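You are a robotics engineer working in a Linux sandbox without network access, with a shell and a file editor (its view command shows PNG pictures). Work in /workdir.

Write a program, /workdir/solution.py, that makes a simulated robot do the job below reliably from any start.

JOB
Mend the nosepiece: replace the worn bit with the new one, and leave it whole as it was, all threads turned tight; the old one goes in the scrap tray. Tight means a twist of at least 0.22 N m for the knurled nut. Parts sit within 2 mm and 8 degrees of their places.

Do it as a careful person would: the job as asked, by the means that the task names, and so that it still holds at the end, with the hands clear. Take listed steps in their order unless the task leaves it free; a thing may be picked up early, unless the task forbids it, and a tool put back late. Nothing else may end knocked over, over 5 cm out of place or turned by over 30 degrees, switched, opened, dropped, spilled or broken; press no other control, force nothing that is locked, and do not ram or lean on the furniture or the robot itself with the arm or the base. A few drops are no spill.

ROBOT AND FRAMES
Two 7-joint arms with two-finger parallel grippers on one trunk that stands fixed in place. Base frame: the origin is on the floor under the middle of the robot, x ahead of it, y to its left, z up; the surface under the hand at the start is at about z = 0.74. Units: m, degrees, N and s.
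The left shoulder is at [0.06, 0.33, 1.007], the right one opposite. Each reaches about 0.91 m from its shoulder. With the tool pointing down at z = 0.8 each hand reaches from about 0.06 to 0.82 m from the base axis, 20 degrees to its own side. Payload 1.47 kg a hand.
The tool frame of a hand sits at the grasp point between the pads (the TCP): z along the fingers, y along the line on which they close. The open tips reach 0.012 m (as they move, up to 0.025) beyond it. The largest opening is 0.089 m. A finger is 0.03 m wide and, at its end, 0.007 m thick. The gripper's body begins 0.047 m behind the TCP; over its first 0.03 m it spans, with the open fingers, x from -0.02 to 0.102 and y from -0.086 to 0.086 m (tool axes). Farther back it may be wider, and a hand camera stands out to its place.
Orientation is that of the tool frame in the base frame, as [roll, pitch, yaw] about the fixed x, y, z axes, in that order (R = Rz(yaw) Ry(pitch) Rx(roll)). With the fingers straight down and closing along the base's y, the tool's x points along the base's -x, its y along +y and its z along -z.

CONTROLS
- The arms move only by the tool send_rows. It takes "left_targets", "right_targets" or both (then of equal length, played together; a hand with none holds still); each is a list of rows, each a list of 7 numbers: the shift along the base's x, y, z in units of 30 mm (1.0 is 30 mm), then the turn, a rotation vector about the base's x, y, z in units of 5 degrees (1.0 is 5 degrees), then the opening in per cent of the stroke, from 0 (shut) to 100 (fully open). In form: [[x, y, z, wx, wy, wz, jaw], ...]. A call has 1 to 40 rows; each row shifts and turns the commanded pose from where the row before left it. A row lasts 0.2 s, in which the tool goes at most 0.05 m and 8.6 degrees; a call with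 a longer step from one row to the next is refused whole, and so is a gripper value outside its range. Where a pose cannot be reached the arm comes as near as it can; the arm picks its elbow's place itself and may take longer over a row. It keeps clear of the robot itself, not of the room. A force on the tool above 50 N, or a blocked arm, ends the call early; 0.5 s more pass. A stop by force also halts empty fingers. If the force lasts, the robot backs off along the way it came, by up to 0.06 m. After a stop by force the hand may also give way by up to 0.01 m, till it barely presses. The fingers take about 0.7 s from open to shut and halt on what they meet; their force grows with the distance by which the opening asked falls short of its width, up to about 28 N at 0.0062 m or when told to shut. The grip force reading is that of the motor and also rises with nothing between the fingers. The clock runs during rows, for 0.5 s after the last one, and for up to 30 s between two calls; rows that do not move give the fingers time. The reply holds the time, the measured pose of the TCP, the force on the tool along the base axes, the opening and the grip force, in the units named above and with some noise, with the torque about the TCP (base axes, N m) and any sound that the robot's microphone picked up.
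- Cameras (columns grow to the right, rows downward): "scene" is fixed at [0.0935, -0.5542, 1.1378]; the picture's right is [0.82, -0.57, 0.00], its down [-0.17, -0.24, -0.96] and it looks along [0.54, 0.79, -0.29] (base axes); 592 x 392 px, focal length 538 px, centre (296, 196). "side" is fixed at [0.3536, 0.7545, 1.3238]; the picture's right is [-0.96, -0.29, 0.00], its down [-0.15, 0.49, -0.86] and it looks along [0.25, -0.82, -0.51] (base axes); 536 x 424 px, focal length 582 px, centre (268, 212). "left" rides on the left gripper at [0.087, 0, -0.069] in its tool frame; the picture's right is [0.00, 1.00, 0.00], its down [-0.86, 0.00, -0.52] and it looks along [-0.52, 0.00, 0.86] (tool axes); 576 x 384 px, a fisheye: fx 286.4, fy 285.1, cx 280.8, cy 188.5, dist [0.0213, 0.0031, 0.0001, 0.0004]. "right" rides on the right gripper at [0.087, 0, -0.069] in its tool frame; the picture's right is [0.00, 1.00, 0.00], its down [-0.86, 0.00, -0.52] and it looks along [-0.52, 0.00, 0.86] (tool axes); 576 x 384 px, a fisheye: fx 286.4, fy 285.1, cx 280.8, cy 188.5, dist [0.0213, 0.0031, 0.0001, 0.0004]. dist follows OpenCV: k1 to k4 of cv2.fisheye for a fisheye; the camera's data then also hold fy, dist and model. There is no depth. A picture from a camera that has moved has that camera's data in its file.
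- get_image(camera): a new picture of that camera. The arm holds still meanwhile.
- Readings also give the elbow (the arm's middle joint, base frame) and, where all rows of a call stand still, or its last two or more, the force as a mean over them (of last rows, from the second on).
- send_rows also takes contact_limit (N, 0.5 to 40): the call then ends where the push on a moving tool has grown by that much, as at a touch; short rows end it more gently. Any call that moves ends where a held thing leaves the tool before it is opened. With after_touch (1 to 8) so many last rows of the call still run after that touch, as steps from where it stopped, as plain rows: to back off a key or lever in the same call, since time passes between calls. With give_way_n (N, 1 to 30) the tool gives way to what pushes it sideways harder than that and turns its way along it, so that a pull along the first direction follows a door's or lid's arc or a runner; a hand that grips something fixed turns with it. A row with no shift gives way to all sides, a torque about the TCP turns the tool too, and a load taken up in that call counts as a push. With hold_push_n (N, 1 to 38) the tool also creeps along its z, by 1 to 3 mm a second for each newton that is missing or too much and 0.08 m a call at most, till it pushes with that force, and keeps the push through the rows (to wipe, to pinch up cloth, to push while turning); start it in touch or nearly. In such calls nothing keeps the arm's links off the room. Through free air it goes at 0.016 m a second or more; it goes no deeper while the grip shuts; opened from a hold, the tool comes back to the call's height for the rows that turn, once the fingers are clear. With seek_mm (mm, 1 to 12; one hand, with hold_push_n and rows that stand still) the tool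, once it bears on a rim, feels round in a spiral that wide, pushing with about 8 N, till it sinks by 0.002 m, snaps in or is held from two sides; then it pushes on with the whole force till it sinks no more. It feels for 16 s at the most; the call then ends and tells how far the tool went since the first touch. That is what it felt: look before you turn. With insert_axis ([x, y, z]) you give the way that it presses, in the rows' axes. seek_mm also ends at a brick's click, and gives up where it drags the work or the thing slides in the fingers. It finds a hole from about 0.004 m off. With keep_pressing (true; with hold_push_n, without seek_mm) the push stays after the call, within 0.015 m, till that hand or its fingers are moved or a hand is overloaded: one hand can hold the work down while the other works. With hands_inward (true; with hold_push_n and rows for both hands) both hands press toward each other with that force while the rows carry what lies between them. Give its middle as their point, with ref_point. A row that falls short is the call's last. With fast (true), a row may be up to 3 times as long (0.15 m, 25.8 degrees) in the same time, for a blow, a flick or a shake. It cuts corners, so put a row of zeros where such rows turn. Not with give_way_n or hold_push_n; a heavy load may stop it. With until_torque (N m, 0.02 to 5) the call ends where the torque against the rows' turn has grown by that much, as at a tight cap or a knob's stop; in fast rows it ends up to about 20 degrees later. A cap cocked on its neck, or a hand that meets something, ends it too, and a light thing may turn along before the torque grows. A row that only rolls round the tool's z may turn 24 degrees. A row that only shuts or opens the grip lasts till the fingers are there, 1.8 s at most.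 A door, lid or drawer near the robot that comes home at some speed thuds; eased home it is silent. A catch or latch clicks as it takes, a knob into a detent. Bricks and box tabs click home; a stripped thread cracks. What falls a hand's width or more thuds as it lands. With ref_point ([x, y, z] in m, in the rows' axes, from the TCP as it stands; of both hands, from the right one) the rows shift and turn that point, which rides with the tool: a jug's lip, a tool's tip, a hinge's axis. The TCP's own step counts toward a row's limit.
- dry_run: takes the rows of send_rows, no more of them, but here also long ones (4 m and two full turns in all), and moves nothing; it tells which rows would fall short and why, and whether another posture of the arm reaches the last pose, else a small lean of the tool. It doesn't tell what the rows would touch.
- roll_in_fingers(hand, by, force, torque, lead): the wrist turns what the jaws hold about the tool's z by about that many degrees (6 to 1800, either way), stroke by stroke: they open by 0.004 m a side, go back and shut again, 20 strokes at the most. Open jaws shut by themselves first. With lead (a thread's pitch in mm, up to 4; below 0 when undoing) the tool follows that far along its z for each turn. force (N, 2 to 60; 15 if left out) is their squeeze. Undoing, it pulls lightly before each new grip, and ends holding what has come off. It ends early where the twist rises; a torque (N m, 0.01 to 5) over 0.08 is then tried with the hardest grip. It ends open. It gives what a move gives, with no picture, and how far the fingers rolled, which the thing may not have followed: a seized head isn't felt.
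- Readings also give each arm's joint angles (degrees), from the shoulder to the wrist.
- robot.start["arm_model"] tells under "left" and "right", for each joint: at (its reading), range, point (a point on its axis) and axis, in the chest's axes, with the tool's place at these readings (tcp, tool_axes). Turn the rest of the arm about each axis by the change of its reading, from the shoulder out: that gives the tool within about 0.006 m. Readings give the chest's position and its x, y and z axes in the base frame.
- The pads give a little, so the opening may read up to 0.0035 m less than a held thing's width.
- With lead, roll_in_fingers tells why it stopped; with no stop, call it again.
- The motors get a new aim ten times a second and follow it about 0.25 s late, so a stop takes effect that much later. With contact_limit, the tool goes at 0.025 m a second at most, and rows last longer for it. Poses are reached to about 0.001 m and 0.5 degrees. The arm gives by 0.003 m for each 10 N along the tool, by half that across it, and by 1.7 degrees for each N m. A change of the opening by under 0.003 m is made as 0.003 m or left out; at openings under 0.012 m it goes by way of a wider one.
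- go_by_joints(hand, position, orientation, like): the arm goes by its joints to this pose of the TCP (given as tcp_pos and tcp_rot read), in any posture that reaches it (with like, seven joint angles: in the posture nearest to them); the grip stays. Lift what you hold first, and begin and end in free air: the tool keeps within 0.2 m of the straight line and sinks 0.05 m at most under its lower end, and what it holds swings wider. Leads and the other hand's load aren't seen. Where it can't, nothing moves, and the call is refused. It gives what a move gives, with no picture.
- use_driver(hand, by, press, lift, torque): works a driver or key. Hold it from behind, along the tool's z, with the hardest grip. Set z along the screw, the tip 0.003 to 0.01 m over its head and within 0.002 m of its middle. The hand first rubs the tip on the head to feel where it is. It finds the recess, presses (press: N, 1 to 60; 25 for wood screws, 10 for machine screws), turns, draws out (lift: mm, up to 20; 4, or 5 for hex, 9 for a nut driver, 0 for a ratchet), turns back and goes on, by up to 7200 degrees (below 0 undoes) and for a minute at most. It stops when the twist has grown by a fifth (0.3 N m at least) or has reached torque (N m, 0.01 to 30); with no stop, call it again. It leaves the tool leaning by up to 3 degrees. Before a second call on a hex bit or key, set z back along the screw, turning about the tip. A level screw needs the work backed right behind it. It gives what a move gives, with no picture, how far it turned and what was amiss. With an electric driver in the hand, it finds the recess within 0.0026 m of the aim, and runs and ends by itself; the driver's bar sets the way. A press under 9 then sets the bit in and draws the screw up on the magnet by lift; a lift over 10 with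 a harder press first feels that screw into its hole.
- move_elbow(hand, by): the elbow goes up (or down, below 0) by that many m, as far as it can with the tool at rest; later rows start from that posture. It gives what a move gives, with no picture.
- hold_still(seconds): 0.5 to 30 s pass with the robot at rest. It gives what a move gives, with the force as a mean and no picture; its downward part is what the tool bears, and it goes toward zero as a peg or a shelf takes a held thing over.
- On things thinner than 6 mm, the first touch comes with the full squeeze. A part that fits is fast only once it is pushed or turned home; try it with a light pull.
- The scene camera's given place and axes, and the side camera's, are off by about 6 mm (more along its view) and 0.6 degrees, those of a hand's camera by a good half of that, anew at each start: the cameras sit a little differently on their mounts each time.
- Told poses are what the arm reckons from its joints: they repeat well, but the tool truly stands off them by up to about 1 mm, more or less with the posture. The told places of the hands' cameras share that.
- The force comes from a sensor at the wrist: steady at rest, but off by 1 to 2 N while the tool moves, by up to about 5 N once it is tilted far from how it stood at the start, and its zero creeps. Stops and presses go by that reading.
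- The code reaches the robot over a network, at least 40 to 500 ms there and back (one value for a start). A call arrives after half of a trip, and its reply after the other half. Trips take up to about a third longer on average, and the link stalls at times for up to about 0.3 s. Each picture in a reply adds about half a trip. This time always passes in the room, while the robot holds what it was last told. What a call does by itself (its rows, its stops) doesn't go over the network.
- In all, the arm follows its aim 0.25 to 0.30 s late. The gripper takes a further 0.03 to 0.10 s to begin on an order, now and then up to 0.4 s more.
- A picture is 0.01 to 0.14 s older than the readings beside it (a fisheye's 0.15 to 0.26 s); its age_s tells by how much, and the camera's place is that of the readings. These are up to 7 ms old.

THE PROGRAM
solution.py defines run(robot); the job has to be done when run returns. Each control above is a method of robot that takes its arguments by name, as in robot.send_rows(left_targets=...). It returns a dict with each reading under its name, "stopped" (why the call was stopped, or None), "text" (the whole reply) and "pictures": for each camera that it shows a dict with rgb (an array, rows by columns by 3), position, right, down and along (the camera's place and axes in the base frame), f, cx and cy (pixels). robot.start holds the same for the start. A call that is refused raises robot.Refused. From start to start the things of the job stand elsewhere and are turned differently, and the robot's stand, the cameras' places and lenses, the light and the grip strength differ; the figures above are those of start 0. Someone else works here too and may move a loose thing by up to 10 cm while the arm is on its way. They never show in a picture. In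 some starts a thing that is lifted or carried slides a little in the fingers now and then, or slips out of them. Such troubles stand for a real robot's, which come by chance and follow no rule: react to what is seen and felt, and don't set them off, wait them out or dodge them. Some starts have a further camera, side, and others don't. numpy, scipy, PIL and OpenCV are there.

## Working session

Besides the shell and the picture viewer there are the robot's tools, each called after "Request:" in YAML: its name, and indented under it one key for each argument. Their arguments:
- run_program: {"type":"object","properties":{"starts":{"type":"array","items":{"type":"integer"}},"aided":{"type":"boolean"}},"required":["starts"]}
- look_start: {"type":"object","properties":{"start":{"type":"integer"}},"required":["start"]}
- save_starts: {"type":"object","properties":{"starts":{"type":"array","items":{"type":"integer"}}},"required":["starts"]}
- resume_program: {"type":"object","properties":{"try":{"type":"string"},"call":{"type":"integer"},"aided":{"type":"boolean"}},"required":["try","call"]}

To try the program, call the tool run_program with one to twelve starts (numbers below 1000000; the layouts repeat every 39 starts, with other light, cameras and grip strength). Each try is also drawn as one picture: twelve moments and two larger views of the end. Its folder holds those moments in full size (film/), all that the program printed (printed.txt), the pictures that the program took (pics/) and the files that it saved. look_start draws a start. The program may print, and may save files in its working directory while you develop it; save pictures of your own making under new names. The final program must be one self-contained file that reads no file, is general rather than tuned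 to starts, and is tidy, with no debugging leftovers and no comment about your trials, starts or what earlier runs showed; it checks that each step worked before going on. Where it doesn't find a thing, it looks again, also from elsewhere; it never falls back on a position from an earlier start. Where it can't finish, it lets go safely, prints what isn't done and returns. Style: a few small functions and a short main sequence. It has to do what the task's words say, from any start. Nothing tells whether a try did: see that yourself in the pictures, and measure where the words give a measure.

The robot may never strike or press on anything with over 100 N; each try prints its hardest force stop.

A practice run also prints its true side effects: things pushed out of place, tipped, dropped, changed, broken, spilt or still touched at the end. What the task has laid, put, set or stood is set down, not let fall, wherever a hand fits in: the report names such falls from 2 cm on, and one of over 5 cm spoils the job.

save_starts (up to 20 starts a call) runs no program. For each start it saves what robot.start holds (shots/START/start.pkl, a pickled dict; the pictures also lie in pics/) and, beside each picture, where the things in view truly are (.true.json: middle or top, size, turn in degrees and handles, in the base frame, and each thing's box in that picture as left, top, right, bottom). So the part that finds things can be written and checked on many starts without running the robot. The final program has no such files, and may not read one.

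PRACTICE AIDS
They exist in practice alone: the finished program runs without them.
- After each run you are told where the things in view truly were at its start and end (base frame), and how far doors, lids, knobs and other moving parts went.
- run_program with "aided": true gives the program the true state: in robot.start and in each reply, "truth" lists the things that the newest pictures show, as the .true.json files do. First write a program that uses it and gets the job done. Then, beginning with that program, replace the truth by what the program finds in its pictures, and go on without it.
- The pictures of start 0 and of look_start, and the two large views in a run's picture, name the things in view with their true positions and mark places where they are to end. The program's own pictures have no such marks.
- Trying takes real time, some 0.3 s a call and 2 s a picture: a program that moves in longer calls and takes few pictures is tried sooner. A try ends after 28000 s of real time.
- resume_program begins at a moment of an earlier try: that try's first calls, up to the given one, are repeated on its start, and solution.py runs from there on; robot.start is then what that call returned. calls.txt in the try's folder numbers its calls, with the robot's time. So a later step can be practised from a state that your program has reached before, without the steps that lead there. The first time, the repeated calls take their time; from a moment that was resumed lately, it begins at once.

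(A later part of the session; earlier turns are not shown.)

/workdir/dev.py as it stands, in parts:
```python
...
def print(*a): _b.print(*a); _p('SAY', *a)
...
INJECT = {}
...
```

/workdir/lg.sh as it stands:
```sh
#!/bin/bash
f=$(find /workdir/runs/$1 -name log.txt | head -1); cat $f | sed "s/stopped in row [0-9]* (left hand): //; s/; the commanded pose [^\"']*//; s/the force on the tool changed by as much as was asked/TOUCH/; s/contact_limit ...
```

```bash
cd /workdir; cat > sq.sh <<'E'
#!/bin/bash
# compact log: sq.sh RUN
grep -E '^ *(! [a-z_]* (Out|Tr|Ref)|SAY|LOCATE|INJECT|> (bring|tip|put_on|take_off|scrap)|< (close_on|come_down) F)' /workdir/runs/$1/log.txt | tr -s ' ' | sed -E 's/^ //; s/ @[0-9.]* [0-9.]*s$//; s/err \[[^]]*\] [a-z ]*/T/; s/err None [a-z ]*/T/; s/LOCATE/L/; s/SAY Trying again: the //' | cut -c1-150 | cat -n | sed 's/^ *//'
E
chmod +x sq.sh; ./sq.sh 033_start6 | sed -n 1,110p
```

```text
1	> take_off jaw head
2	INJECT jaw head 6 7 [-0.13 0.21 0.847]
3	jaw head slipped.
4	> take_off knurled nut
5	> take_off guide tube
6	> take_off return spring
7	INJECT return spring 1 8 [-0.13 0.001 0.941]
8	return spring slipped.
9	> scrap_worn_bit
10	INJECT worn bit 2 10 [-0.03 -0.034 0.959]
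11	worn bit slipped.
12	L worn bit 0.04 m 0.23 [0.5939 0.1052 0.7768] [0. 0. 0.] T[0.704, 0.116, 0.75] y136.0 t102
13	L worn bit 0.2 m 0.62 [0.6369 0.2575 0.7473] [181. 90. 0.] T[0.704, 0.116, 0.75] y136.0 t102
14	L worn bit 0.04 None T[0.704, 0.116, 0.75] y136.0 t102
15	L worn bit 0.2 m 0.50 [0.6992 0.1139 0.7533] [ 31. 105. 0.] T[0.704, 0.116, 0.75] y136.0 t102
16	L worn bit 0.04 m 0.46 [0.6868 0.1644 0.7488] [450. 90. 0.] T[0.704, 0.116, 0.75] y136.0 t102
17	L worn bit 0.04 m 0.26 [0.6347 0.1213 0.7843] [0. 0. 0.] T[0.704, 0.116, 0.75] y136.0 t102
18	L worn bit 0.2 m 0.42 [0.8425 0.0628 0.754 ] [145. 82. 0.] T[0.704, 0.116, 0.75] y136.0 t102
19	L worn bit 0.04 m 0.34 [0.8094 0.078 0.7805] [0. 0. 0.] T[0.704, 0.116, 0.75] y136.0 t102
20	L worn bit 0.2 m 0.41 [0.8499 0.2539 0.7465] [ 37. 110. 0.] T[0.704, 0.116, 0.75] y136.0 t102
21	L worn bit 0.04 None T[0.704, 0.116, 0.75] y136.0 t102
22	L worn bit 0.04 m 0.47 [0.5024 0.1548 0.7768] [0. 0. 0.] T[0.704, 0.116, 0.75] y136.0 t102
23	L worn bit 0.2 m 0.44 [0.6044 0.2588 0.7458] [179. 90. 0.] T[0.704, 0.116, 0.75] y136.0 t102
24	L worn bit 0.04 m 0.35 [0.5946 0.167 0.7518] [270. 90. 0.] T[0.704, 0.116, 0.75] y136.0 t102
25	L worn bit 0.2 m 0.40 [0.6408 0.0655 0.7473] [-170. 90. 0.] T[0.704, 0.116, 0.75] y136.0 t102
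26	L worn bit 0.04 m 0.33 [0.6748 0.1039 0.7768] [0. 0. 0.] T[0.704, 0.116, 0.75] y136.0 t102
27	L worn bit 0.04 m 0.13 [ 0.6864 -0.0251 0.745 ] [-28. 110. 0.] T[0.704, 0.116, 0.75] y136.0 t102
28	L worn bit 0.2 m 0.40 [0.5797 0.1592 0.7488] [270. 90. 0.] T[0.704, 0.116, 0.75] y136.0 t102
29	L worn bit 0.04 m 0.31 [0.5939 0.1417 0.7503] [90. 90. 0.] T[0.704, 0.116, 0.75] y136.0 t102
30	L worn bit 0.2 m 0.35 [0.8356 0.1323 0.8218] [0. 0. 0.] T[0.704, 0.116, 0.75] y136.0 t102
31	L worn bit 0.04 m 0.44 [0.7956 0.1756 0.7443] [263. 110. 0.] T[0.704, 0.116, 0.75] y136.0 t102
32	L worn bit 0.04 None T[0.704, 0.116, 0.75] y136.0 t102
33	L worn bit 0.2 m 0.50 [0.4944 0.1412 0.7878] [422. 110. 0.] T[0.704, 0.116, 0.75] y136.0 t102
34	L worn bit 0.04 None T[0.704, 0.116, 0.75] y136.0 t102
35	L worn bit 0.2 m 0.25 [ 0.6235 -0.0025 0.7473] [100. 98. 0.] T[0.704, 0.116, 0.75] y136.0 t102
36	L worn bit 0.04 None T[0.704, 0.116, 0.75] y136.0 t102
37	L worn bit 0.2 m 0.29 [0.4662 0.3306 0.7473] [127. 101. 0.] T[0.704, 0.116, 0.75] y136.0 t102
38	L worn bit 0.2 m 0.27 [0.5047 0.2284 0.7835] [0. 0. 0.] T[0.704, 0.116, 0.75] y136.0 t102
39	L worn bit 0.04 None T[0.704, 0.116, 0.75] y136.0 t102
40	L worn bit 0.2 m 0.32 [ 0.4918 -0.032 0.748 ] [90. 98. 0.] T[0.704, 0.116, 0.75] y136.0 t102
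41	L worn bit 0.2 m 0.26 [0.4807 0.1134 0.7948] [0. 0. 0.] T[0.704, 0.116, 0.75] y136.0 t102
42	L worn bit 0.04 None T[0.704, 0.116, 0.75] y136.0 t102
43	L worn bit 0.2 m 0.38 [0.812 0.1842 0.8188] [0. 0. 0.] T[0.704, 0.116, 0.75] y136.0 t102
44	L worn bit 0.04 m 0.35 [0.8059 0.1982 0.8023] [0. 0. 0.] T[0.704, 0.116, 0.75] y136.0 t102
45	L worn bit 0.2 m 0.28 [0.5231 0.2264 0.7828] [0. 0. 0.] T[0.704, 0.116, 0.75] y136.0 t102
46	L worn bit 0.04 None T[0.704, 0.116, 0.75] y136.0 t102
47	L worn bit 0.2 m 0.48 [0.4938 0.1715 0.7908] [298. 110. 0.] T[0.704, 0.116, 0.75] y136.0 t102
48	L worn bit 0.04 None T[0.704, 0.116, 0.75] y136.0 t102
49	L worn bit 0.2 m 0.32 [0.5622 0.3045 0.7458] [90. 91. 0.] T[0.704, 0.116, 0.75] y136.0 t102
50	L worn bit 0.04 None T[0.704, 0.116, 0.75] y136.0 t102
51	L worn bit 0.2 m 0.12 [ 0.3603 -0.4819 0.779 ] [0. 0. 0.] T[0.704, 0.116, 0.75] y136.0 t102
52	L worn bit 0.2 m 0.10 [ 0.5558 -0.1032 0.8034] [0. 0. 0.] T[0.704, 0.116, 0.75] y136.0 t102
53	L worn bit 0.04 None T[0.704, 0.116, 0.75] y136.0 t102
54	L worn bit 0.2 m 0.36 [0.4879 0.2241 0.748 ] [265. 110. 0.] T[0.704, 0.116, 0.75] y136.0 t102
55	L worn bit 0.04 None T[0.704, 0.116, 0.75] y136.0 t102
56	L worn bit 0.2 m 0.33 [0.494 0.2495 0.7503] [88. 70. 0.] T[0.704, 0.116, 0.75] y136.0 t102
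57	L worn bit 0.04 None T[0.704, 0.116, 0.75] y136.0 t102
58	L worn bit 0.04 None T[0.704, 0.116, 0.75] y136.0 t102
59	L worn bit 0.2 m 0.23 [ 0.344 -0.4783 0.7473] [550. 98. 0.] T[0.704, 0.116, 0.75] y136.0 t102
60	L worn bit 0.2 m 0.09 [ 0.326 -0.4624 0.7503] [485. 70. 0.] T[0.704, 0.116, 0.75] y136.0 t102
61	L worn bit 0.04 None T[0.704, 0.116, 0.75] y136.0 t102
62	L worn bit 0.2 m 0.59 [0.66 0.4323 0.7473] [541. 92. 0.] T[0.704, 0.116, 0.75] y136.0 t102
63	L worn bit 0.04 None T[0.704, 0.116, 0.75] y136.0 t102
64	L worn bit 0.2 m 0.57 [0.5003 0.7945 0.7458] [174. 99. 0.] T[0.704, 0.116, 0.75] y136.0 t102
65	L worn bit 0.04 None T[0.704, 0.116, 0.75] y136.0 t102
66	L worn bit 0.2 m 0.58 [0.4891 0.7854 0.7473] [-174. 82. 0.] T[0.704, 0.116, 0.75] y136.0 t102
67	L worn bit 0.04 None T[0.704, 0.116, 0.75] y136.0 t102
68	L worn bit 0.2 m 0.55 [0.3204 0.7855 0.7473] [-179. 88. 0.] T[0.704, 0.116, 0.75] y136.0 t102
69	< close_on False 
70	L worn bit 0.04 m 0.47 [0.5014 0.1551 0.7768] [0. 0. 0.] T[0.704, 0.116, 0.75] y136.0 t102
71	L worn bit 0.2 m 0.57 [0.6573 0.2571 0.7473] [-180. 90. 0.] T[0.704, 0.116, 0.75] y136.0 t102
72	L worn bit 0.04 m 0.28 [0.6554 0.2576 0.7443] [361. 89. 0.] T[0.704, 0.116, 0.75] y136.0 t102
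73	L worn bit 0.2 m 0.49 [0.6022 0.259 0.7443] [180. 88. 0.] T[0.704, 0.116, 0.75] y136.0 t102
74	L worn bit 0.04 None T[0.704, 0.116, 0.75] y136.0 t102
75	L worn bit 0.04 None T[0.704, 0.116, 0.75] y136.0 t102
76	L worn bit 0.2 m 0.39 [0.6501 0.0667 0.7465] [-172. 87. 0.] T[0.704, 0.116, 0.75] y136.0 t102
77	L worn bit 0.04 m 0.33 [0.6745 0.1026 0.7772] [0. 0. 0.] T[0.704, 0.116, 0.75] y136.0 t102
78	L worn bit 0.2 m 0.36 [0.56 0.2998 0.7458] [271. 90. 0.] T[0.704, 0.116, 0.75] y136.0 t102
79	L worn bit 0.04 None T[0.704, 0.116, 0.75] y136.0 t102
80	L worn bit 0.04 m 0.34 [0.6859 0.1632 0.7492] [450. 90. 0.] T[0.704, 0.116, 0.75] y136.0 t102
81	L worn bit 0.2 m 0.50 [0.5339 0.0206 0.7435] [180. 92. 0.] T[0.704, 0.116, 0.75] y136.0 t102
82	L worn bit 0.04 None T[0.704, 0.116, 0.75] y136.0 t102
83	L worn bit 0.2 m 0.47 [0.6337 0.2575 0.7458] [-180. 90. 0.] T[0.704, 0.116, 0.75] y136.0 t102
84	L worn bit 0.04 None T[0.704, 0.116, 0.75] y136.0 t102
85	L worn bit 0.04 None T[0.704, 0.116, 0.75] y136.0 t102
86	L worn bit 0.2 m 0.35 [0.4694 0.3251 0.7473] [292. 70. 0.] T[0.704, 0.116, 0.75] y136.0 t102
87	L worn bit 0.04 m 0.24 [0.4704 0.3259 0.7768] [0. 0. 0.] T[0.704, 0.116, 0.75] y136.0 t102
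88	L worn bit 0.2 m 0.27 [0.5038 0.2259 0.7832] [0. 0. 0.] T[0.704, 0.116, 0.75] y136.0 t102
89	L worn bit 0.04 m 0.17 [0.4635 0.3458 0.7768] [0. 0. 0.] T[0.704, 0.116, 0.75] y136.0 t102
90	L worn bit 0.2 m 0.38 [0.5613 0.3161 0.7465] [92. 87. 0.] T[0.704, 0.116, 0.75] y136.0 t102
91	L worn bit 0.04 None T[0.704, 0.116, 0.75] y136.0 t102
92	L worn bit 0.2 m 0.36 [0.5607 0.3722 0.7473] [90. 90. 0.] T[0.704, 0.116, 0.75] y136.0 t102
93	L worn bit 0.04 None T[0.704, 0.116, 0.75] y136.0 t102
94	L worn bit 0.04 None T[0.704, 0.116, 0.75] y136.0 t102
95	L worn bit 0.2 m 0.40 [ 0.6229 -0.0059 0.7473] [101. 93. 0.] T[0.704, 0.116, 0.75] y136.0 t102
96	L worn bit 0.04 m 0.16 [ 0.6558 -0.007 0.7768] [0. 0. 0.] T[0.704, 0.116, 0.75] y136.0 t102
97	L worn bit 0.2 m 0.35 [0.4866 0.1303 0.7578] [240. 82. 0.] T[0.704, 0.116, 0.75] y136.0 t102
98	L worn bit 0.04 None T[0.704, 0.116, 0.75] y136.0 t102
99	L worn bit 0.04 None T[0.704, 0.116, 0.75] y136.0 t102
100	L worn bit 0.2 m 0.39 [0.8127 0.1839 0.8188] [0. 0. 0.] T[0.704, 0.116, 0.75] y136.0 t102
101	L worn bit 0.04 m 0.36 [0.8055 0.2008 0.7978] [0. 0. 0.] T[0.704, 0.116, 0.75] y136.0 t102
102	L worn bit 0.2 m 0.34 [0.5952 0.164 0.7458] [270. 93. 0.] T[0.704, 0.116, 0.75] y136.0 t102
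103	L worn bit 0.04 m 0.33 [0.594 0.1408 0.7503] [90. 91. 0.] T[0.704, 0.116, 0.75] y136.0 t102
104	L worn bit 0.04 m 0.12 [ 0.685 -0.0266 0.7768] [0. 0. 0.] T[0.704, 0.116, 0.75] y136.0 t102
105	L worn bit 0.2 m 0.67 [0.7025 0.1154 0.7518] [ 33. 104. 0.] T[0.704, 0.116, 0.75] y136.0 t102
106	L worn bit 0.04 m 0.49 [0.7042 0.1155 0.7503] [ 34. 102. 0.] T[0.704, 0.116, 0.75] y136.0 t102
107	L worn bit 0.2 m 0.43 [0.8432 0.0473 0.751 ] [ 63. 110. 0.] T[0.704, 0.116, 0.75] y136.0 t102
108	L worn bit 0.04 m 0.38 [0.8094 0.0813 0.7776] [0. 0. 0.] T[0.704, 0.116, 0.75] y136.0 t102
109	L worn bit 0.04 None T[0.704, 0.116, 0.75] y136.0 t102
110	L worn bit 0.2 m 0.34 [0.4857 0.2387 0.7469] [165. 70. 0.] T[0.704, 0.116, 0.75] y136.0 t102
```

```bash
cd /workdir && ./sq.sh 033_start6 | sed -n '111,$p' | grep -v ' L .* None\| L .* m 0\.[0-3]' | cut -c1-120 | head -70
```

```text
111	L worn bit 0.04 None T[0.704, 0.116, 0.75] y136.0 t102
112	L worn bit 0.2 m 0.30 [0.4843 0.2117 0.7462] [253. 97. 0.] T[0.704, 0.116, 0.75] y136.0 t102
113	L worn bit 0.04 None T[0.704, 0.116, 0.75] y136.0 t102
114	L worn bit 0.2 m 0.31 [ 0.4912 -0.0306 0.7495] [90. 96. 0.] T[0.704, 0.116, 0.75] y136.0 t102
115	L worn bit 0.2 m 0.31 [ 0.4912 -0.0581 0.7499] [-81. 110. 0.] T[0.704, 0.116, 0.75] y136.0 t102
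116	L worn bit 0.04 None T[0.704, 0.116, 0.75] y136.0 t102
117	L worn bit 0.2 m 0.62 [0.6554 0.4328 0.7473] [-174. 97. 0.] T[0.704, 0.116, 0.75] y136.0 t102
118	L worn bit 0.04 None T[0.704, 0.116, 0.75] y136.0 t102
119	L worn bit 0.2 m 0.57 [0.4945 0.7862 0.7473] [-184. 96. 0.] T[0.704, 0.116, 0.75] y136.0 t102
120	L worn bit 0.04 None T[0.704, 0.116, 0.75] y136.0 t102
121	L worn bit 0.2 m 0.25 [ 0.3602 -0.4855 0.7645] [-157. 110. 0.] T[0.704, 0.116, 0.75] y136.0 t102
122	L worn bit 0.2 m 0.17 [ 0.4786 -0.0762 0.7518] [234. 70. 0.] T[0.704, 0.116, 0.75] y136.0 t102
123	L worn bit 0.04 None T[0.704, 0.116, 0.75] y136.0 t102
124	L worn bit 0.2 m 0.53 [0.6098 0.4312 0.7458] [-179. 91. 0.] T[0.704, 0.116, 0.75] y136.0 t102
125	L worn bit 0.04 None T[0.704, 0.116, 0.75] y136.0 t102
126	L worn bit 0.2 m 0.52 [0.6409 0.7863 0.7473] [359. 88. 0.] T[0.704, 0.116, 0.75] y136.0 t102
127	L worn bit 0.04 None T[0.704, 0.116, 0.75] y136.0 t102
128	L worn bit 0.2 m 0.53 [0.295 0.7855 0.7473] [-178. 88. 0.] T[0.704, 0.116, 0.75] y136.0 t102
129	L worn bit 0.04 None T[0.704, 0.116, 0.75] y136.0 t102
130	L worn bit 0.2 m 0.25 [ 0.3429 -0.4784 0.7473] [173. 72. 0.] T[0.704, 0.116, 0.75] y136.0 t102
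131	L worn bit 0.2 m 0.09 [ 0.3457 -0.4616 0.8008] [0. 0. 0.] T[0.704, 0.116, 0.75] y136.0 t102
132	> bring_into_the_open worn bit 
133	INJECT worn bit 14 16 [-0.182 0.04 0.96 ]
134	worn bit slipped.
135	L worn bit 0.04 m 0.71 [0.4356 0.1997 0.7443] [31. 92. 0.] T[0.434, 0.2, 0.744] y135.0 t93
136	L worn bit 0.04 m 0.68 [ 0.5445 -0.0491 0.748 ] [300. 93. 0.] T[0.544, -0.049, 0.748] y38.0 t93
137	> put_on new bit
138	L new bit 0.04 m 0.60 [0.6468 0.0404 0.7873] [0. 0. 0.] T[0.646, 0.041, 0.789] y-80.0 t0
139	INJECT new bit 10 14 [ 0.007 -0.112 0.921]
140	new bit slipped.
141	L new bit 0.04 m 0.70 [0.6517 0.0004 0.7544] [180. 94. 0.] T[0.651, 0.001, 0.752] y-89.0 t94
142	L new bit 0.04 m 0.69 [0.6517 0.0004 0.7533] [180. 94. 0.] T[0.651, 0.001, 0.752] y-89.0 t94
143	< come_down False 
144	> bring_into_the_open new bit 
145	INJECT new bit 12 39 [-0.221 0.051 0.83 ]
146	new bit slipped.
147	L new bit 0.04 m 0.69 [0.4039 0.2205 0.754 ] [179. 96. 0.] T[0.404, 0.221, 0.752] y-95.0 t94
148	< come_down False 
149	> bring_into_the_open new bit 
150	new bit slipped.
151	L new bit 0.04 None T[0.463, 0.105, 0.744] y166.0 t93
152	L new bit 0.2 m 0.70 [0.4634 0.1045 0.7458] [81. 92. 0.] T[0.463, 0.105, 0.744] y166.0 t93
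153	L new bit 0.04 m 0.71 [0.4634 0.1042 0.745 ] [441. 94. 0.] T[0.463, 0.105, 0.744] y166.0 t93
154	> put_on return spring
155	L return spring 0.04 m 0.86 [0.5025 0.1551 0.7517] [0. 0. 0.] T[0.502, 0.156, 0.751] y-86.0 t0
156	> put_on guide tube
157	L guide tube 0.04 m 0.79 [0.439 0.2741 0.7695] [0. 0. 0.] T[0.439, 0.274, 0.767] y-89.0 t0
158	INJECT guide tube 7 12 [-0.082 0.049 0.961]
159	guide tube slipped.
160	L guide tube 0.04 m 0.76 [0.5609 0.1995 0.7684] [0. 0. 0.] T[0.561, 0.2, 0.767] y-88.0 t0
161	L guide tube 0.04 m 0.74 [0.5611 0.1994 0.7692] [0. 0. 0.] T[0.561, 0.2, 0.767] y-88.0 t0
162	> bring_into_the_open guide tube 
163	L guide tube 0.04 m 0.78 [0.5037 0.4043 0.7681] [0. 0. 0.] T[0.504, 0.405, 0.767] y-88.0 t0
164	> put_on knurled nut
165	L knurled nut 0.04 m 0.82 [0.5027 0.2233 0.7508] [0. 0. 0.] T[0.503, 0.224, 0.749] y-89.0 t0
166	INJECT knurled nut 7 40 [-0. 0.001 0.938]
167	knurled nut slipped.
168	SAY The nut is tightened with 0.37 N m.
169	> put_on jaw head
170	L jaw head 0.04 m 0.80 [0.4855 0.3409 0.7535] [187. 90. 67.] T[0.477, 0.333, 0.749] y96.0 t90
171	> tip_over
172	INJECT jaw head 2 10 [-0.25 -0.059 0.96 ]
173	jaw head slipped.
174	L jaw head 0.04 None T[0.405, 0.118, 0.761] y-64.0 t0
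175	L jaw head 0.2 m 0.66 [0.3981 0.1143 0.7528] [25. 0. 0.] T[0.405, 0.118, 0.761] y-64.0 t0
176	L jaw head 0.04 m 0.66 [0.3987 0.1135 0.7543] [387. 0. 0.] T[0.405, 0.118, 0.761] y-64.0 t0
177	SAY The nosepiece is mended and the worn bit lies in the scrap tray.
```

```bash
cd /workdir && for r in 0 15; do echo == $r; ./sq.sh 033_start$r | sed -n '/put_on jaw/,$p' | grep -v ' L .* None\| L .* m 0\.[0-3]' | cut -c1-130 | head -48; done
```

```text
== 0
281	> put_on jaw head
282	L jaw head 0.04 None T[0.565, 0.478, 0.749] y-141.0 t90
283	L jaw head 0.2 m 0.78 [0.5517 0.4791 0.7554] [141. 78. -70.] T[0.565, 0.478, 0.749] y-141.0 t90
284	L jaw head 0.04 m 0.79 [0.5541 0.4807 0.7539] [310. 93. 70.] T[0.565, 0.478, 0.749] y-141.0 t90
285	> tip_over
286	INJECT jaw head 14 22 [-0.185 0.124 0.96 ]
287	jaw head slipped.
288	L jaw head 0.04 m 0.79 [0.3949 0.191 0.7517] [148. 90. -70.] T[0.39, 0.202, 0.749] y57.0 t90
289	> tip_over
290	jaw head slipped.
291	L jaw head 0.04 m 0.66 [0.3895 0.0833 0.7546] [239. 0. 0.] T[0.385, 0.077, 0.761] y149.0 t0
292	< close_on False 
293	L jaw head 0.04 None T[0.327, 0.151, 0.761] y148.0 t0
294	L jaw head 0.2 m 0.67 [0.3317 0.1566 0.7535] [238. 0. 0.] T[0.327, 0.151, 0.761] y148.0 t0
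295	L jaw head 0.04 m 0.63 [0.3319 0.1566 0.7546] [236. 0. 0.] T[0.327, 0.151, 0.761] y148.0 t0
296	jaw head slipped.
297	L jaw head 0.04 m 0.76 [0.5595 0.1481 0.755 ] [514. 88. 61.] T[0.547, 0.146, 0.749] y64.0 t90
298	L jaw head 0.04 m 0.77 [0.5601 0.1484 0.7554] [155. 90. 66.] T[0.547, 0.146, 0.749] y64.0 t90
299	> bring_into_the_open jaw head 
300	INJECT jaw head 13 17 [-0.084 0.041 0.92 ]
301	jaw head slipped.
302	L jaw head 0.04 m 0.63 [0.5612 0.1425 0.7554] [-67. 0. 0.] T[0.563, 0.135, 0.761] y-158.0 t0
303	> bring_into_the_open jaw head 
304	jaw head slipped.
305	SAY Stopped: it found no way there; nothing moved. Not done: put on the jaw head.
== 15
160	> put_on jaw head
161	L jaw head 0.04 None T[0.555, 0.077, 0.748] y55.0 t90
162	L jaw head 0.2 m 0.76 [0.5669 0.0782 0.7541] [144. 90. 68.] T[0.555, 0.077, 0.748] y55.0 t90
163	L jaw head 0.04 m 0.75 [0.5662 0.0776 0.7533] [145. 84. 64.] T[0.555, 0.077, 0.748] y55.0 t90
164	> bring_into_the_open jaw head 
165	L jaw head 0.04 m 0.76 [0.5258 0.2515 0.7526] [152. 89. 70.] T[0.514, 0.249, 0.749] y62.0 t90
166	> tip_over
167	jaw head slipped.
168	L jaw head 0.04 m 0.79 [0.5025 0.2698 0.7526] [100. 86. 70.] T[0.494, 0.277, 0.749] y8.0 t90
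169	> tip_over
170	jaw head slipped.
171	L jaw head 0.04 m 0.78 [0.4695 0.2216 0.753 ] [-147. 89. 67.] T[0.466, 0.21, 0.749] y124.0 t90
172	L jaw head 0.04 m 0.77 [0.4696 0.2213 0.7533] [-146. 88. 70.] T[0.466, 0.21, 0.749] y124.0 t90
173	> tip_over
174	L jaw head 0.04 m 0.67 [0.3739 0.0274 0.7541] [333. 0. 0.] T[0.381, 0.024, 0.761] y-117.0 t0
175	INJECT jaw head 5 14 [-0.167 -0.017 0.96 ]
176	jaw head slipped.
177	L jaw head 0.04 m 0.78 [0.4813 0.0731 0.7526] [143. 90. -68.] T[0.478, 0.084, 0.749] y54.0 t90
178	L jaw head 0.04 m 0.77 [0.4811 0.0728 0.753 ] [142. 87. -70.] T[0.478, 0.084, 0.749] y54.0 t90
179	> tip_over
180	jaw head slipped.
181	L jaw head 0.04 m 0.78 [0.3616 0.0439 0.7526] [139. 94. 64.] T[0.35, 0.044, 0.749] y51.0 t90
182	> tip_over
183	jaw head slipped.
184	L jaw head 0.04 m 0.78 [0.404 0.036 0.7526] [ -6. 86. -67.] T[0.412, 0.028, 0.749] y-96.0 t90
185	> tip_over
186	L jaw head 0.04 m 0.66 [0.3888 0.0252 0.7533] [186. 0. 0.] T[0.381, 0.024, 0.761] y96.0 t0
187	jaw head slipped.
188	L jaw head 0.04 None T[0.194, -0.035, 0.749] y18.0 t90
189	L jaw head 0.2 None T[0.194, -0.035, 0.749] y18.0 t90
190	L jaw head 0.2 None T[0.194, -0.035, 0.749] y18.0 t90
191	L jaw head 0.04 None T[0.194, -0.035, 0.749] y18.0 t90
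192	L jaw head 0.2 None T[0.194, -0.035, 0.749] y18.0 t90
193	L jaw head 0.2 None T[0.194, -0.035, 0.749] y18.0 t90
194	L jaw head 0.04 None T[0.194, -0.035, 0.749] y18.0 t90
195	L jaw head 0.2 m 0.80 [ 0.205 -0.0413 0.7526] [109. 94. 79.] T[0.194, -0.035, 0.749] y18.0 t90
196	L jaw head 0.04 m 0.79 [ 0.2041 -0.0412 0.7518] [107. 88. 67.] T[0.194, -0.035, 0.749] y18.0 t90
197	arm does not reach its pose.
198	L jaw head 0.04 m 0.79 [ 0.2041 -0.0415 0.7526] [107. 88. 64.] T[0.194, -0.035, 0.749] y18.0 t90
199	arm does not reach its pose.
200	L jaw head 0.04 m 0.79 [ 0.2042 -0.0413 0.7526] [108. 88. 67.] T[0.194, -0.035, 0.749] y18.0 t90
201	arm does not reach its pose.
202	L jaw head 0.04 m 0.79 [ 0.2043 -0.0414 0.7526] [107. 90. 64.] T[0.194, -0.035, 0.749] y18.0 t90
203	arm does not reach its pose.
204	SAY Stopped: the jaw head could not be put in its place. Not done: put on the jaw head.
```

```bash
cd /workdir && for r in 15 0; do echo == $r; ./lg.sh 033_start$r | sed -n '/put_on jaw/,$p' | grep -v LOCATE | tr -s ' ' | awk '/< close_on True/{print "  GRIP", prev} /SAY|INJECT/{print last2; print last; print} /^ ?#/{last2=last; last=$0; prev=$0}' | sed -E 's/F \[[^]]*\] Tz [-0-9.]* //' | cut -c1-210; done
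```

```text
== 15
  GRIP  #1159 1996.1 1r [0.5444, 0.0908, 0.7659] [-34.9 -0.2 0.1] op 0.0213 28.1 J -12 39 42 
  GRIP  #1184 2049.6 1r [0.5167, 0.2477, 0.7659] [-28. -0.1 -0.3] op 0.0364 28.3 J -56 48 69 
 #1185 2051.8 7r [0.517, 0.2476, 0.792] [-28. -0.1 -0.2] op 0.0364 28.2 J -58 46 73 
 #1186 2055.3 17r [0.517, 0.248, 0.9281] [-28. 0.1 -0.4] op 0.0 21.4 J -71 40 94 ['heard: thud', 'the held thing left the tool']
SAY Trying again: the jaw head slipped.
  GRIP  #1209 2095.3 1r [0.4942, 0.2733, 0.7663] [280. 0. -0.2] op 0.0364 27.5 J 10 15 -3 
 #1210 2097.6 7r [0.4934, 0.2732, 0.7911] [280. -0.1 -0.1] op 0.0364 27.8 J 11 11 -3 
 #1211 2099.9 17r [0.4944, 0.2731, 0.8717] [280. 0.1 -0.2] op 0.0 23.0 J 11 1 -3 ['the held thing left the tool']
SAY Trying again: the jaw head slipped.
  GRIP  #1243 2155.1 1r [0.4699, 0.2128, 0.7661] [33.9 -0.1 -0.1] op 0.0364 27.8 J 12 13 3 
  GRIP  #1272 2218.8 1r [0.3736, 0.0274, 0.7673] [-26.5 0.1 -0.3] op 0.0221 27.7 J 35 15 8 
 #1273 2221.0 7r [0.3731, 0.0277, 0.7929] [-26.5 0.1 -0.3] op 0.0221 27.6 J 34 11 9 
 #1274 2225.4 17r [0.3734, 0.0276, 0.9597] [-26.5 0.1 -0.3] op 0.0221 27.7 J 33 -6 10 
INJECT jaw head 5 14 [-0.167 -0.017 0.96 ]
 #1274 2225.4 17r [0.3734, 0.0276, 0.9597] [-26.5 0.1 -0.3] op 0.0221 27.7 J 33 -6 10 
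 #1275 2229.3 14r [0.5215, 0.0437, 0.9596] [-11. 0.1 0.1] op 0.0 21.2 J 27 14 4 ['heard: thud']
SAY Trying again: the jaw head slipped.
  GRIP  #1306 2278.5 1r [0.4818, 0.081, 0.7661] [-38.1 -0.1 -0.1] op 0.0364 27.7 J -36 61 75 
 #1314 2294.2 10r [0.3826, 0.0347, 0.8696] [ 80.3 -12.2 -71.2] op 0.0364 28.1 J -71 86 74 
 #1315 2296.4 9r [0.3821, 0.0346, 0.9429] [ 80.3 -12.1 -71. ] op 0.0 22.3 J -73 84 86 ['heard: thud', 'the held thing left the tool']
SAY Trying again: the jaw head slipped.
  GRIP  #1338 2343.0 1r [0.3519, 0.0418, 0.7655] [-40.6 0.1 0.2] op 0.0364 27.6 J 38 11 5 
 #1348 2361.5 1r [0.3829, 0.0351, 0.9597] [ 80.1 -12.7 -70.8] op 0.0364 28.2 J 34 -2 -21 
 #1349 2363.4 7r [0.383, 0.0347, 0.8643] [ 80.1 -12.6 -70.8] op 0.0 22.6 J 37 14 -24 ['heard: thud', 'the held thing left the tool']
SAY Trying again: the jaw head slipped.
  GRIP  #1372 2404.6 1r [0.4073, 0.0289, 0.7656] [173.9 0.1 -0.3] op 0.0364 27.9 J 25 19 14 
  GRIP  #1401 2460.2 1r [0.3886, 0.0244, 0.7684] [186.4 -0.1 -0.1] op 0.0221 27.9 J 27 17 15 
 #1403 2466.8 17r [0.3882, 0.0248, 0.96] [186.4 -0.1 -0.1] op 0.0221 28.0 J 25 -3 17 
 #1404 2469.2 24r [0.4705, 0.0341, 0.9604] [123.9 -0.1 0.1] op 0.0 21.4 J 21 7 15 ['heard: thud', 'the held thing left the tool']
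SAY Trying again: the jaw head slipped.
 #1452 2545.7 4r cl=3 [0.1947, -0.0383, 0.7666] [287.4 0.1 0. ] op 0.0521 0.0 J -29 -45 102 ["left hand out of reach, approached as far as the arm can: row 1 (row 1: the arm would meet the robot's body; short b
 #1453 2546.7 4r cl=3 [0.1947, -0.0383, 0.7666] [287.4 0.1 0. ] op 0.0521 0.1 J -29 -45 102 ["left hand out of reach, approached as far as the arm can: row 1 (row 1: the arm would meet the robot's body; short b
SAY Trying again: the arm does not reach its pose.
 #1473 2589.6 4r cl=3 [0.1972, -0.0391, 0.7658] [286.3 -0.1 -0. ] op 0.0521 0.0 J -45 -21 118 ["left hand out of reach, approached as far as the arm can: row 1 (row 1: the arm would meet the robot's body; short
 #1474 2590.7 4r cl=3 [0.1972, -0.0391, 0.7658] [286.3 -0.1 -0. ] op 0.0521 0.0 J -45 -21 118 ["left hand out of reach, approached as far as the arm can: row 1 (row 1: the arm would meet the robot's body; short
SAY Trying again: the arm does not reach its pose.
 #1494 2634.0 4r cl=3 [0.1956, -0.039, 0.7658] [288.2 0. 0. ] op 0.0515 0.0 J -42 -23 116 ["left hand out of reach, approached as far as the arm can: row 1 (row 1: the arm would meet the robot's body; short by 
 #1495 2635.0 4r cl=3 [0.1956, -0.039, 0.7658] [288.2 0. 0. ] op 0.0515 0.0 J -42 -23 116 ["left hand out of reach, approached as far as the arm can: row 1 (row 1: the arm would meet the robot's body; short by 
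SAY Trying again: the arm does not reach its pose.
 #1515 2679.8 4r cl=3 [0.1957, -0.0389, 0.7658] [286.2 0. 0. ] op 0.0521 0.0 J -43 -22 116 ["left hand out of reach, approached as far as the arm can: row 1 (row 1: the arm would meet the robot's body; short by
 #1516 2680.8 4r cl=3 [0.1957, -0.0389, 0.7658] [286.2 0. 0. ] op 0.0521 0.0 J -43 -22 116 ["left hand out of reach, approached as far as the arm can: row 1 (row 1: the arm would meet the robot's body; short by
SAY Trying again: the arm does not reach its pose.
 #1515 2679.8 4r cl=3 [0.1957, -0.0389, 0.7658] [286.2 0. 0. ] op 0.0521 0.0 J -43 -22 116 ["left hand out of reach, approached as far as the arm can: row 1 (row 1: the arm would meet the robot's body; short by
 #1516 2680.8 4r cl=3 [0.1957, -0.0389, 0.7658] [286.2 0. 0. ] op 0.0521 0.0 J -43 -22 116 ["left hand out of reach, approached as far as the arm can: row 1 (row 1: the arm would meet the robot's body; short by
SAY Stopped: the jaw head could not be put in its place. Not done: put on the jaw head.
== 0
  GRIP  #1898 2946.3 1r [0.5616, 0.482, 0.7661] [130.2 0.1 -0. ] op 0.0367 27.8 J -54 35 39 
 #1900 2952.5 17r [0.5624, 0.482, 0.9594] [130.2 0.1 -0. ] op 0.0367 27.8 J -64 16 52 
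 #1901 2953.9 3r [0.5622, 0.4823, 0.9596] [180.1 -0. 0.1] op 0.0367 27.6 J -56 14 43 
INJECT jaw head 14 22 [-0.185 0.124 0.96 ]
 #1901 2953.9 3r [0.5622, 0.4823, 0.9596] [180.1 -0. 0.1] op 0.0367 27.6 J -56 14 43 
 #1902 2959.6 22r [0.425, 0.1745, 0.9596] [180. -0.1 -0.1] op 0.0 21.4 J -40 -25 56 
SAY Trying again: the jaw head slipped.
  GRIP  #1924 3001.9 1r [0.3943, 0.1992, 0.7656] [-32.6 0.1 0.1] op 0.0363 27.8 J 121 -21 -106 
 #1931 3013.6 4r [0.3845, 0.0853, 0.9595] [80.1 0.1 -0.2] op 0.0363 27.6 J 77 -14 -37 
 #1932 3016.3 9r [0.3839, 0.0851, 0.8689] [ 79.9 -12.5 -70.8] op 0.0 21.5 J 103 -62 -100 ['heard: thud', 'the held thing left the tool']
SAY Trying again: the jaw head slipped.
  GRIP  #1979 3083.1 1r [0.3319, 0.1562, 0.7677] [236.1 0.1 -0.1] op 0.022 27.4 J -49 -15 89 
 #1981 3089.2 17r [0.3312, 0.1562, 0.9592] [236.1 0.1 -0.1] op 0.022 28.0 J -22 -43 45 
 #1982 3093.9 30r [0.5239, 0.1236, 0.9594] [86.2 0.1 0.1] op 0.0 22.9 J -15 10 42 ['heard: thud', 'the held thing left the tool']
SAY Trying again: the jaw head slipped.
  GRIP  #2013 3140.8 1r [0.5498, 0.1458, 0.7663] [-25.3 -0.2 0.1] op 0.0363 27.8 J -15 34 38 
 #2013 3140.8 1r [0.5498, 0.1458, 0.7663] [-25.3 -0.2 0.1] op 0.0363 27.8 J -15 34 38 
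 #2014 3142.8 7r [0.5495, 0.146, 0.7908] [-25.3 -0.2 0.1] op 0.0363 28.2 J -17 31 40 
INJECT jaw head 13 17 [-0.084 0.041 0.92 ]
 #2014 3142.8 7r [0.5495, 0.146, 0.7908] [-25.3 -0.2 0.1] op 0.0363 28.2 J -17 31 40 
 #2015 3148.4 17r [0.5496, 0.146, 0.9494] [-25.3 -0.1 0. ] op 0.0 21.8 J -24 16 50 
SAY Trying again: the jaw head slipped.
  GRIP  #2037 3189.7 1r [0.5595, 0.1365, 0.7676] [-7.3 0.1 0.2] op 0.0348 28.0 J 19 29 2 
 #2044 3204.1 7r [0.5036, 0.3148, 0.8271] [-7.3 -0.1 -0.1] op 0.0348 28.0 J -76 56 87 
 #2045 3209.2 26r cl=2.5 [0.5037, 0.3158, 0.767] [-7.3 -0.1 -0.1] op 0.022 27.4 J -72 59 78 ["TOUCH's line, as far along as the tool go"]
SAY Trying again: the jaw head slipped.
 #2046 3210.1 1r [0.5037, 0.3159, 0.767] [-7.3 -0.1 -0.1] op 0.022 28.1 J -72 59 78 
 #2047 3214.8 20r [0.5038, 0.3154, 0.959] [-7.3 -0.1 -0.1] op 0.022 28.1 J -81 51 104 
SAY Stopped: it found no way there; nothing moved. Not done: put on the jaw head.
```

```bash
cd /workdir && cat > t15.py <<'E'
import re,glob,sys,collections
tot=collections.defaultdict(lambda:[0,0])
for d in sorted(glob.glob('runs/0[23]*/log.txt')):
    L=open(d).read().split('\n'); out=[]; cur=None; t=0; name=None
    if not any('close_on' in l for l in L): continue
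    for l in L:
        m=re.match(r' *#\d+ ([\d.]+) .* op ([\d.]+) ([\d.]+)',l)
        if m:
            t=float(m[1]); op=float(m[2]); f=float(m[3])
            if cur and 'left the tool' in l: out.append((cur[0],cur[1],'SLIP',t-cur[2])); cur=None
            elif cur and f<5 and cur[0]!='knu' or cur and f<5 and t-cur[2]>8: out.append((cur[0],cur[1],'ok',t-cur[2])); cur=None
        m=re.match(r' *> close_on (\w+)',l)
        if m: name=m[1][:3]
        if '< close_on True' in l: cur=(name,round(op*1000),t)
        if 'INJECT' in l: cur=None
    if any(o[2]=='SLIP' for o in out):
        print(d[5:-8],' '.join(f"{n}{w}{'!' if r=='SLIP' else ':'}{s:.0f}" for n,w,r,s in out))
    else: print(d[5:-8],len(out),'carries',[o[:2] for o in out if o[0]=='jaw' and o[1]>30])
E
python3 t15.py
```

```text
025_start0 5 carries []
025_start3 jaw22!13 jaw36!4 jaw37!4 jaw36:30 jaw22!8 jaw36:28 jaw22:23 knu36:9 knu35:19 gui19:30 ret12:18 wor6:25 new6:18 ret12:18 gui19:2
028_start0 5 carries []
028_start1 10 carries []
028_start2 5 carries []
028_start4 6 carries []
029_start0 10 carries []
029_start2 jaw22:20 knu36:8 gui19:8 gui18:79 ret12:18 wor6:25 new6:26 ret12!8 ret12:18 ret12:18 gui18!8 gui45:20 gui19:29 gui18:19 gui18:9 knu35:20 jaw22:20
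029_start4 jaw22:18 knu36:8 gui19:26 ret12:16 wor6:23 new6:26 ret12:17 gui19:19 knu36!5 knu36:25 knu36:23 knu35:24 knu36:23 knu36:24 knu35:23 knu34:23 knu36!13 knu36:21 jaw22!6 jaw36:28 jaw22:23
029_start5 11 carries []
029_start6 10 carries []
029_start7 10 carries []
031_start10 10 carries []
031_start11 10 carries []
031_start12 jaw22:18 knu36:9 gui19:27 ret12:16 wor6:23 new6:26 ret12:16 ret12:18 gui19!7 gui18:72 knu36!8
031_start13 10 carries []
031_start14 10 carries []
031_start3 jaw22:20 knu36:9 gui19:30 ret12:18 wor6:25 new6:21 ret12:18 gui19!5 gui19:19 knu36!4 knu35:38 jaw22:21
031_start8 jaw22:20 knu36:9 gui19:30 ret12:18 wor6:26 new6:21 ret12!8 ret12:18 ret12:27 ret12:20 gui19:19 knu36:20 jaw22:21
031_start9 10 carries []
032_start0 3 carries []
032_start1 3 carries []
032_start10 10 carries [('jaw', 36)]
032_start11 jaw22:18 knu36:15 knu36:30 gui19:43 ret12:16 wor6:23 new6:19 ret12:19 gui55:18 gui18!18 gui18:25 gui19:30 knu36:20 jaw22:19
032_start6 6 carries []
032_start7 5 carries []
033_start0 jaw22!8 knu36:15 ret12:16 wor6:22 wor6:25 new6:22 new6:28 ret12:17 ret12:25 ret12:19 gui18:27 gui19:21 knu36:19 jaw36!14 jaw22!11 jaw35:36
033_start1 3 carries []
033_start15 knu36:8 ret12:18 wor6:23 wor6:26 new6:24 new6:23 gui19:37 knu36:20 jaw21:21 jaw36!6 jaw36!5 jaw36:29 jaw36!18 jaw36!20 jaw36:27 jaw22!9
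033_start16 8 carries []
033_start6 knu36:8 gui19:29 wor6:26 new4!10 new6:23 ret12:18 gui19:20 gui19:28 jaw22:21
033_start7 10 carries []
```

```bash
cd /workdir && ./sq.sh 033_start1 | sed -n '/scrap_worn/,$p' | grep -v '	L .* None\|	L .* m 0\.[0-4]' | cut -c1-130 | head -30; ./lg.sh 033_start1 | tail -22 | cut -c1-220 | head -14;  ./sq.sh 033_start16 | sed -n '/put_on guide/,$p' | grep -v '	L .* None\|	L .* m 0\.[0-3]' | cut -c1-130 | head -30
```

```text
11	> scrap_worn_bit
12	INJECT worn bit 9 10 [-0.091 -0.153 0.959]
13	worn bit slipped.
14	L worn bit 0.04 m 0.61 [ 0.5672 -0.1408 0.7622] [12. 70. 0.] T[0.568, -0.142, 0.761] y124.0 t69
15	L worn bit 0.04 m 0.60 [ 0.5664 -0.1412 0.761 ] [12. 70. 0.] T[0.568, -0.142, 0.761] y124.0 t69
16	< come_down False 
17	> bring_into_the_open worn bit 
18	INJECT worn bit 8 17 [-0.022 -0.137 0.873]
19	worn bit slipped.
21	L worn bit 0.2 m 0.52 [ 0.6372 -0.0569 0.7475] [-180. 88. 0.] T[0.667, -0.121, 0.744] y-69.0 t93
26	L worn bit 0.2 m 0.59 [0.6367 0.1086 0.7472] [-180. 88. 0.] T[0.667, -0.121, 0.744] y-69.0 t93
34	L worn bit 0.2 m 0.55 [ 0.6661 -0.1267 0.746 ] [349. 100. 0.] T[0.667, -0.121, 0.744] y-69.0 t93
38	L worn bit 0.2 m 0.53 [ 0.4905 -0.0124 0.7835] [423. 105. 0.] T[0.667, -0.121, 0.744] y-69.0 t93
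58	L worn bit 0.2 m 0.54 [0.5101 0.6442 0.746 ] [166. 110. 0.] T[0.667, -0.121, 0.744] y-69.0 t93
69	< close_on False 
71	L worn bit 0.2 m 0.58 [0.6444 0.1107 0.7445] [178. 92. 0.] T[0.667, -0.121, 0.744] y-69.0 t93
73	L worn bit 0.2 m 0.52 [ 0.6699 -0.1264 0.7468] [357. 87. 0.] T[0.667, -0.121, 0.744] y-69.0 t93
108	L worn bit 0.2 m 0.50 [0.6575 0.2838 0.7468] [ 2. 88. 0.] T[0.667, -0.121, 0.744] y-69.0 t93
119	> bring_into_the_open worn bit 
120	< close_on False 
121	L worn bit 0.04 m 0.50 [0.6862 0.0067 0.7498] [270. 90. 0.] T[0.667, -0.121, 0.744] y-69.0 t93
122	L worn bit 0.2 m 0.63 [0.6097 0.108 0.7483] [179. 93. 0.] T[0.667, -0.121, 0.744] y-69.0 t93
124	L worn bit 0.2 m 0.59 [0.6358 0.1082 0.7475] [-180. 88. 0.] T[0.667, -0.121, 0.744] y-69.0 t93
141	L worn bit 0.2 m 0.51 [ 0.6405 -0.0554 0.7468] [180. 88. 0.] T[0.667, -0.121, 0.744] y-69.0 t93
172	> bring_into_the_open worn bit 
173	< close_on False 
176	L worn bit 0.04 m 0.52 [0.6907 0.1541 0.7475] [265. 90. 0.] T[0.667, -0.121, 0.744] y-69.0 t93
179	L worn bit 0.04 m 0.50 [0.6861 0.0042 0.7498] [270. 90. 0.] T[0.667, -0.121, 0.744] y-69.0 t93
180	L worn bit 0.2 m 0.58 [0.614 0.1137 0.7479] [176. 89. 0.] T[0.667, -0.121, 0.744] y-69.0 t93
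186	L worn bit 0.04 m 0.51 [0.6918 0.1691 0.7468] [266. 90. 0.] T[0.667, -0.121, 0.744] y-69.0 t93
         #1496 2163.6 4r [0.5705, 0.1149, 0.8597] [254.7 -0.2 0.1] F [0.6, 1.0, 1.1] Tz -0.02 op 0.0436 0.0 J 72 38 -59 
         #1497 2169.2 27r cl=3 [0.5702, 0.115, 0.7715] [254.7 -0.2 0.1] F [0.7, 1.2, 1.1] Tz -0.03 op 0.0436 0.6 J 67 46 -51 ["TOUCH's line, as far along as the tool go"]
         #1498 2170.2 1r [0.5701, 0.1145, 0.7737] [254.7 -0.1 0. ] F [0.5, 1.0, 0.7] Tz -0.02 op 0.0436 0.0 J 67 45 -51 
       < come_down False 
       > come_down [0.638 0.1175 0.7643] [299.8392 0. -0. ] 0.027837020070992115 0.0059499999999999996
         #1499 2173.0 10r [0.5707, 0.1151, 0.9604] [254.7 0. 0. ] F [0.6, 1.1, 1.1] Tz -0.03 op 0.0436 0.0 J 73 30 -63 
         #1500 2175.1 6r [0.6382, 0.1169, 0.959] [299.4 -0.2 -0. ] F [0.5, 0.9, 0.9] Tz -0.02 op 0.0275 0.1 J 59 45 -63 
         #1501 2176.0 1r [0.6382, 0.1171, 0.9591] [299.3 -0.2 -0. ] F [0.5, 1.0, 0.9] Tz -0.02 op 0.0275 0.2 J 59 45 -63 
         #1502 2184.8 40r cl=3 [0.6382, 0.1172, 0.7996] [299.8 -0.2 -0. ] F [0.5, 0.8, 0.9] Tz -0.02 op 0.0275 0.1 J 60 56 -56 
         #1503 2187.3 12r cl=3 [0.6388, 0.1171, 0.7729] [299.8 -0.1 0. ] F [1.0, 1.2, 1.6] Tz -0.03 op 0.0275 0.3 J 59 58 -54 ["TOUCH's line, as far along as the tool got"]
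         #1504 2188.2 1r [0.6385, 0.1172, 0.7739] [299.8 -0.2 -0. ] F [0.7, 1.2, 1.0] Tz -0.03 op 0.0275 0.0 J 59 58 -54 
       < come_down False 
       > come_down [0.5836 0.1273 0.7643] [-30.1608 0. -0. ] 0.03613791859288312 0.0059499999999999996
         #1505 2191.0 10r [0.6381, 0.1168, 0.9597] [299.8 0. 0. ] F [0.5, 1.0, 0.6] Tz -0.02 op 0.0275 0.0 J 59 45 -63 
33	> put_on guide tube
34	L guide tube 0.04 m 0.46 [0.5731 0.1683 0.7621] [0. 0. 0.] T[0.59, 0.101, 0.777] y-89.0 t0
35	L guide tube 0.2 m 0.57 [0.6783 0.3146 0.7536] [179. 70. 0.] T[0.59, 0.101, 0.777] y-89.0 t0
36	L guide tube 0.04 m 0.52 [0.6963 0.3046 0.7476] [282. 98. 0.] T[0.59, 0.101, 0.777] y-89.0 t0
37	L guide tube 0.2 m 0.55 [0.5664 0.3055 0.7621] [0. 0. 0.] T[0.59, 0.101, 0.777] y-89.0 t0
38	L guide tube 0.04 m 0.48 [0.5724 0.321 0.7621] [0. 0. 0.] T[0.59, 0.101, 0.777] y-89.0 t0
40	L guide tube 0.2 m 0.67 [0.6877 0.1775 0.7536] [ 63. 110. 0.] T[0.59, 0.101, 0.777] y-89.0 t0
41	L guide tube 0.04 m 0.44 [0.6941 0.1711 0.7621] [0. 0. 0.] T[0.59, 0.101, 0.777] y-89.0 t0
42	L guide tube 0.2 m 0.61 [0.677 0.1642 0.7566] [-144. 70. 0.] T[0.59, 0.101, 0.777] y-89.0 t0
45	L guide tube 0.2 m 0.59 [ 0.7622 -0.1361 0.7696] [0. 0. 0.] T[0.59, 0.101, 0.777] y-89.0 t0
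46	L guide tube 0.04 m 0.58 [ 0.763 -0.1433 0.7636] [0. 0. 0.] T[0.59, 0.101, 0.777] y-89.0 t0
47	> bring_into_the_open guide tube 
48	< come_down False 
49	< come_down False 
50	< come_down False 
51	< come_down False 
52	< close_on False 
53	L guide tube 0.04 m 0.58 [ 0.7639 -0.144 0.7629] [0. 0. 0.] T[0.59, 0.101, 0.777] y-89.0 t0
54	L guide tube 0.2 m 0.57 [ 0.7753 -0.0267 0.7566] [86. 90. 0.] T[0.59, 0.101, 0.777] y-89.0 t0
55	L guide tube 0.04 m 0.56 [ 0.7767 -0.0232 0.7491] [84. 87. 0.] T[0.59, 0.101, 0.777] y-89.0 t0
56	L guide tube 0.2 m 0.54 [ 0.7747 -0.0452 0.7647] [0. 0. 0.] T[0.59, 0.101, 0.777] y-89.0 t0
57	L guide tube 0.04 m 0.51 [ 0.7751 -0.0418 0.7629] [0. 0. 0.] T[0.59, 0.101, 0.777] y-89.0 t0
59	L guide tube 0.2 m 0.51 [ 0.7719 -0.0067 0.7581] [87. 99. 0.] T[0.59, 0.101, 0.777] y-89.0 t0
60	L guide tube 0.04 m 0.57 [0.782 0.0178 0.7498] [259. 84. 0.] T[0.59, 0.101, 0.777] y-89.0 t0
61	L guide tube 0.2 m 0.58 [ 0.8071 -0.0311 0.7944] [0. 0. 0.] T[0.59, 0.101, 0.777] y-89.0 t0
64	L guide tube 0.2 m 0.53 [ 0.7621 -0.1244 0.7506] [449. 96. 0.] T[0.59, 0.101, 0.777] y-89.0 t0
65	L guide tube 0.04 m 0.47 [ 0.7618 -0.1283 0.7513] [452. 110. 0.] T[0.59, 0.101, 0.777] y-89.0 t0
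66	L guide tube 0.2 m 0.48 [0.6937 0.1777 0.7476] [ 68. 110. 0.] T[0.59, 0.101, 0.777] y-89.0 t0
67	L guide tube 0.04 m 0.43 [0.6944 0.171 0.7621] [0. 0. 0.] T[0.59, 0.101, 0.777] y-89.0 t0
72	L guide tube 0.2 m 0.63 [0.6791 0.1659 0.7551] [-141. 70. 0.] T[0.59, 0.101, 0.777] y-89.0 t0
```

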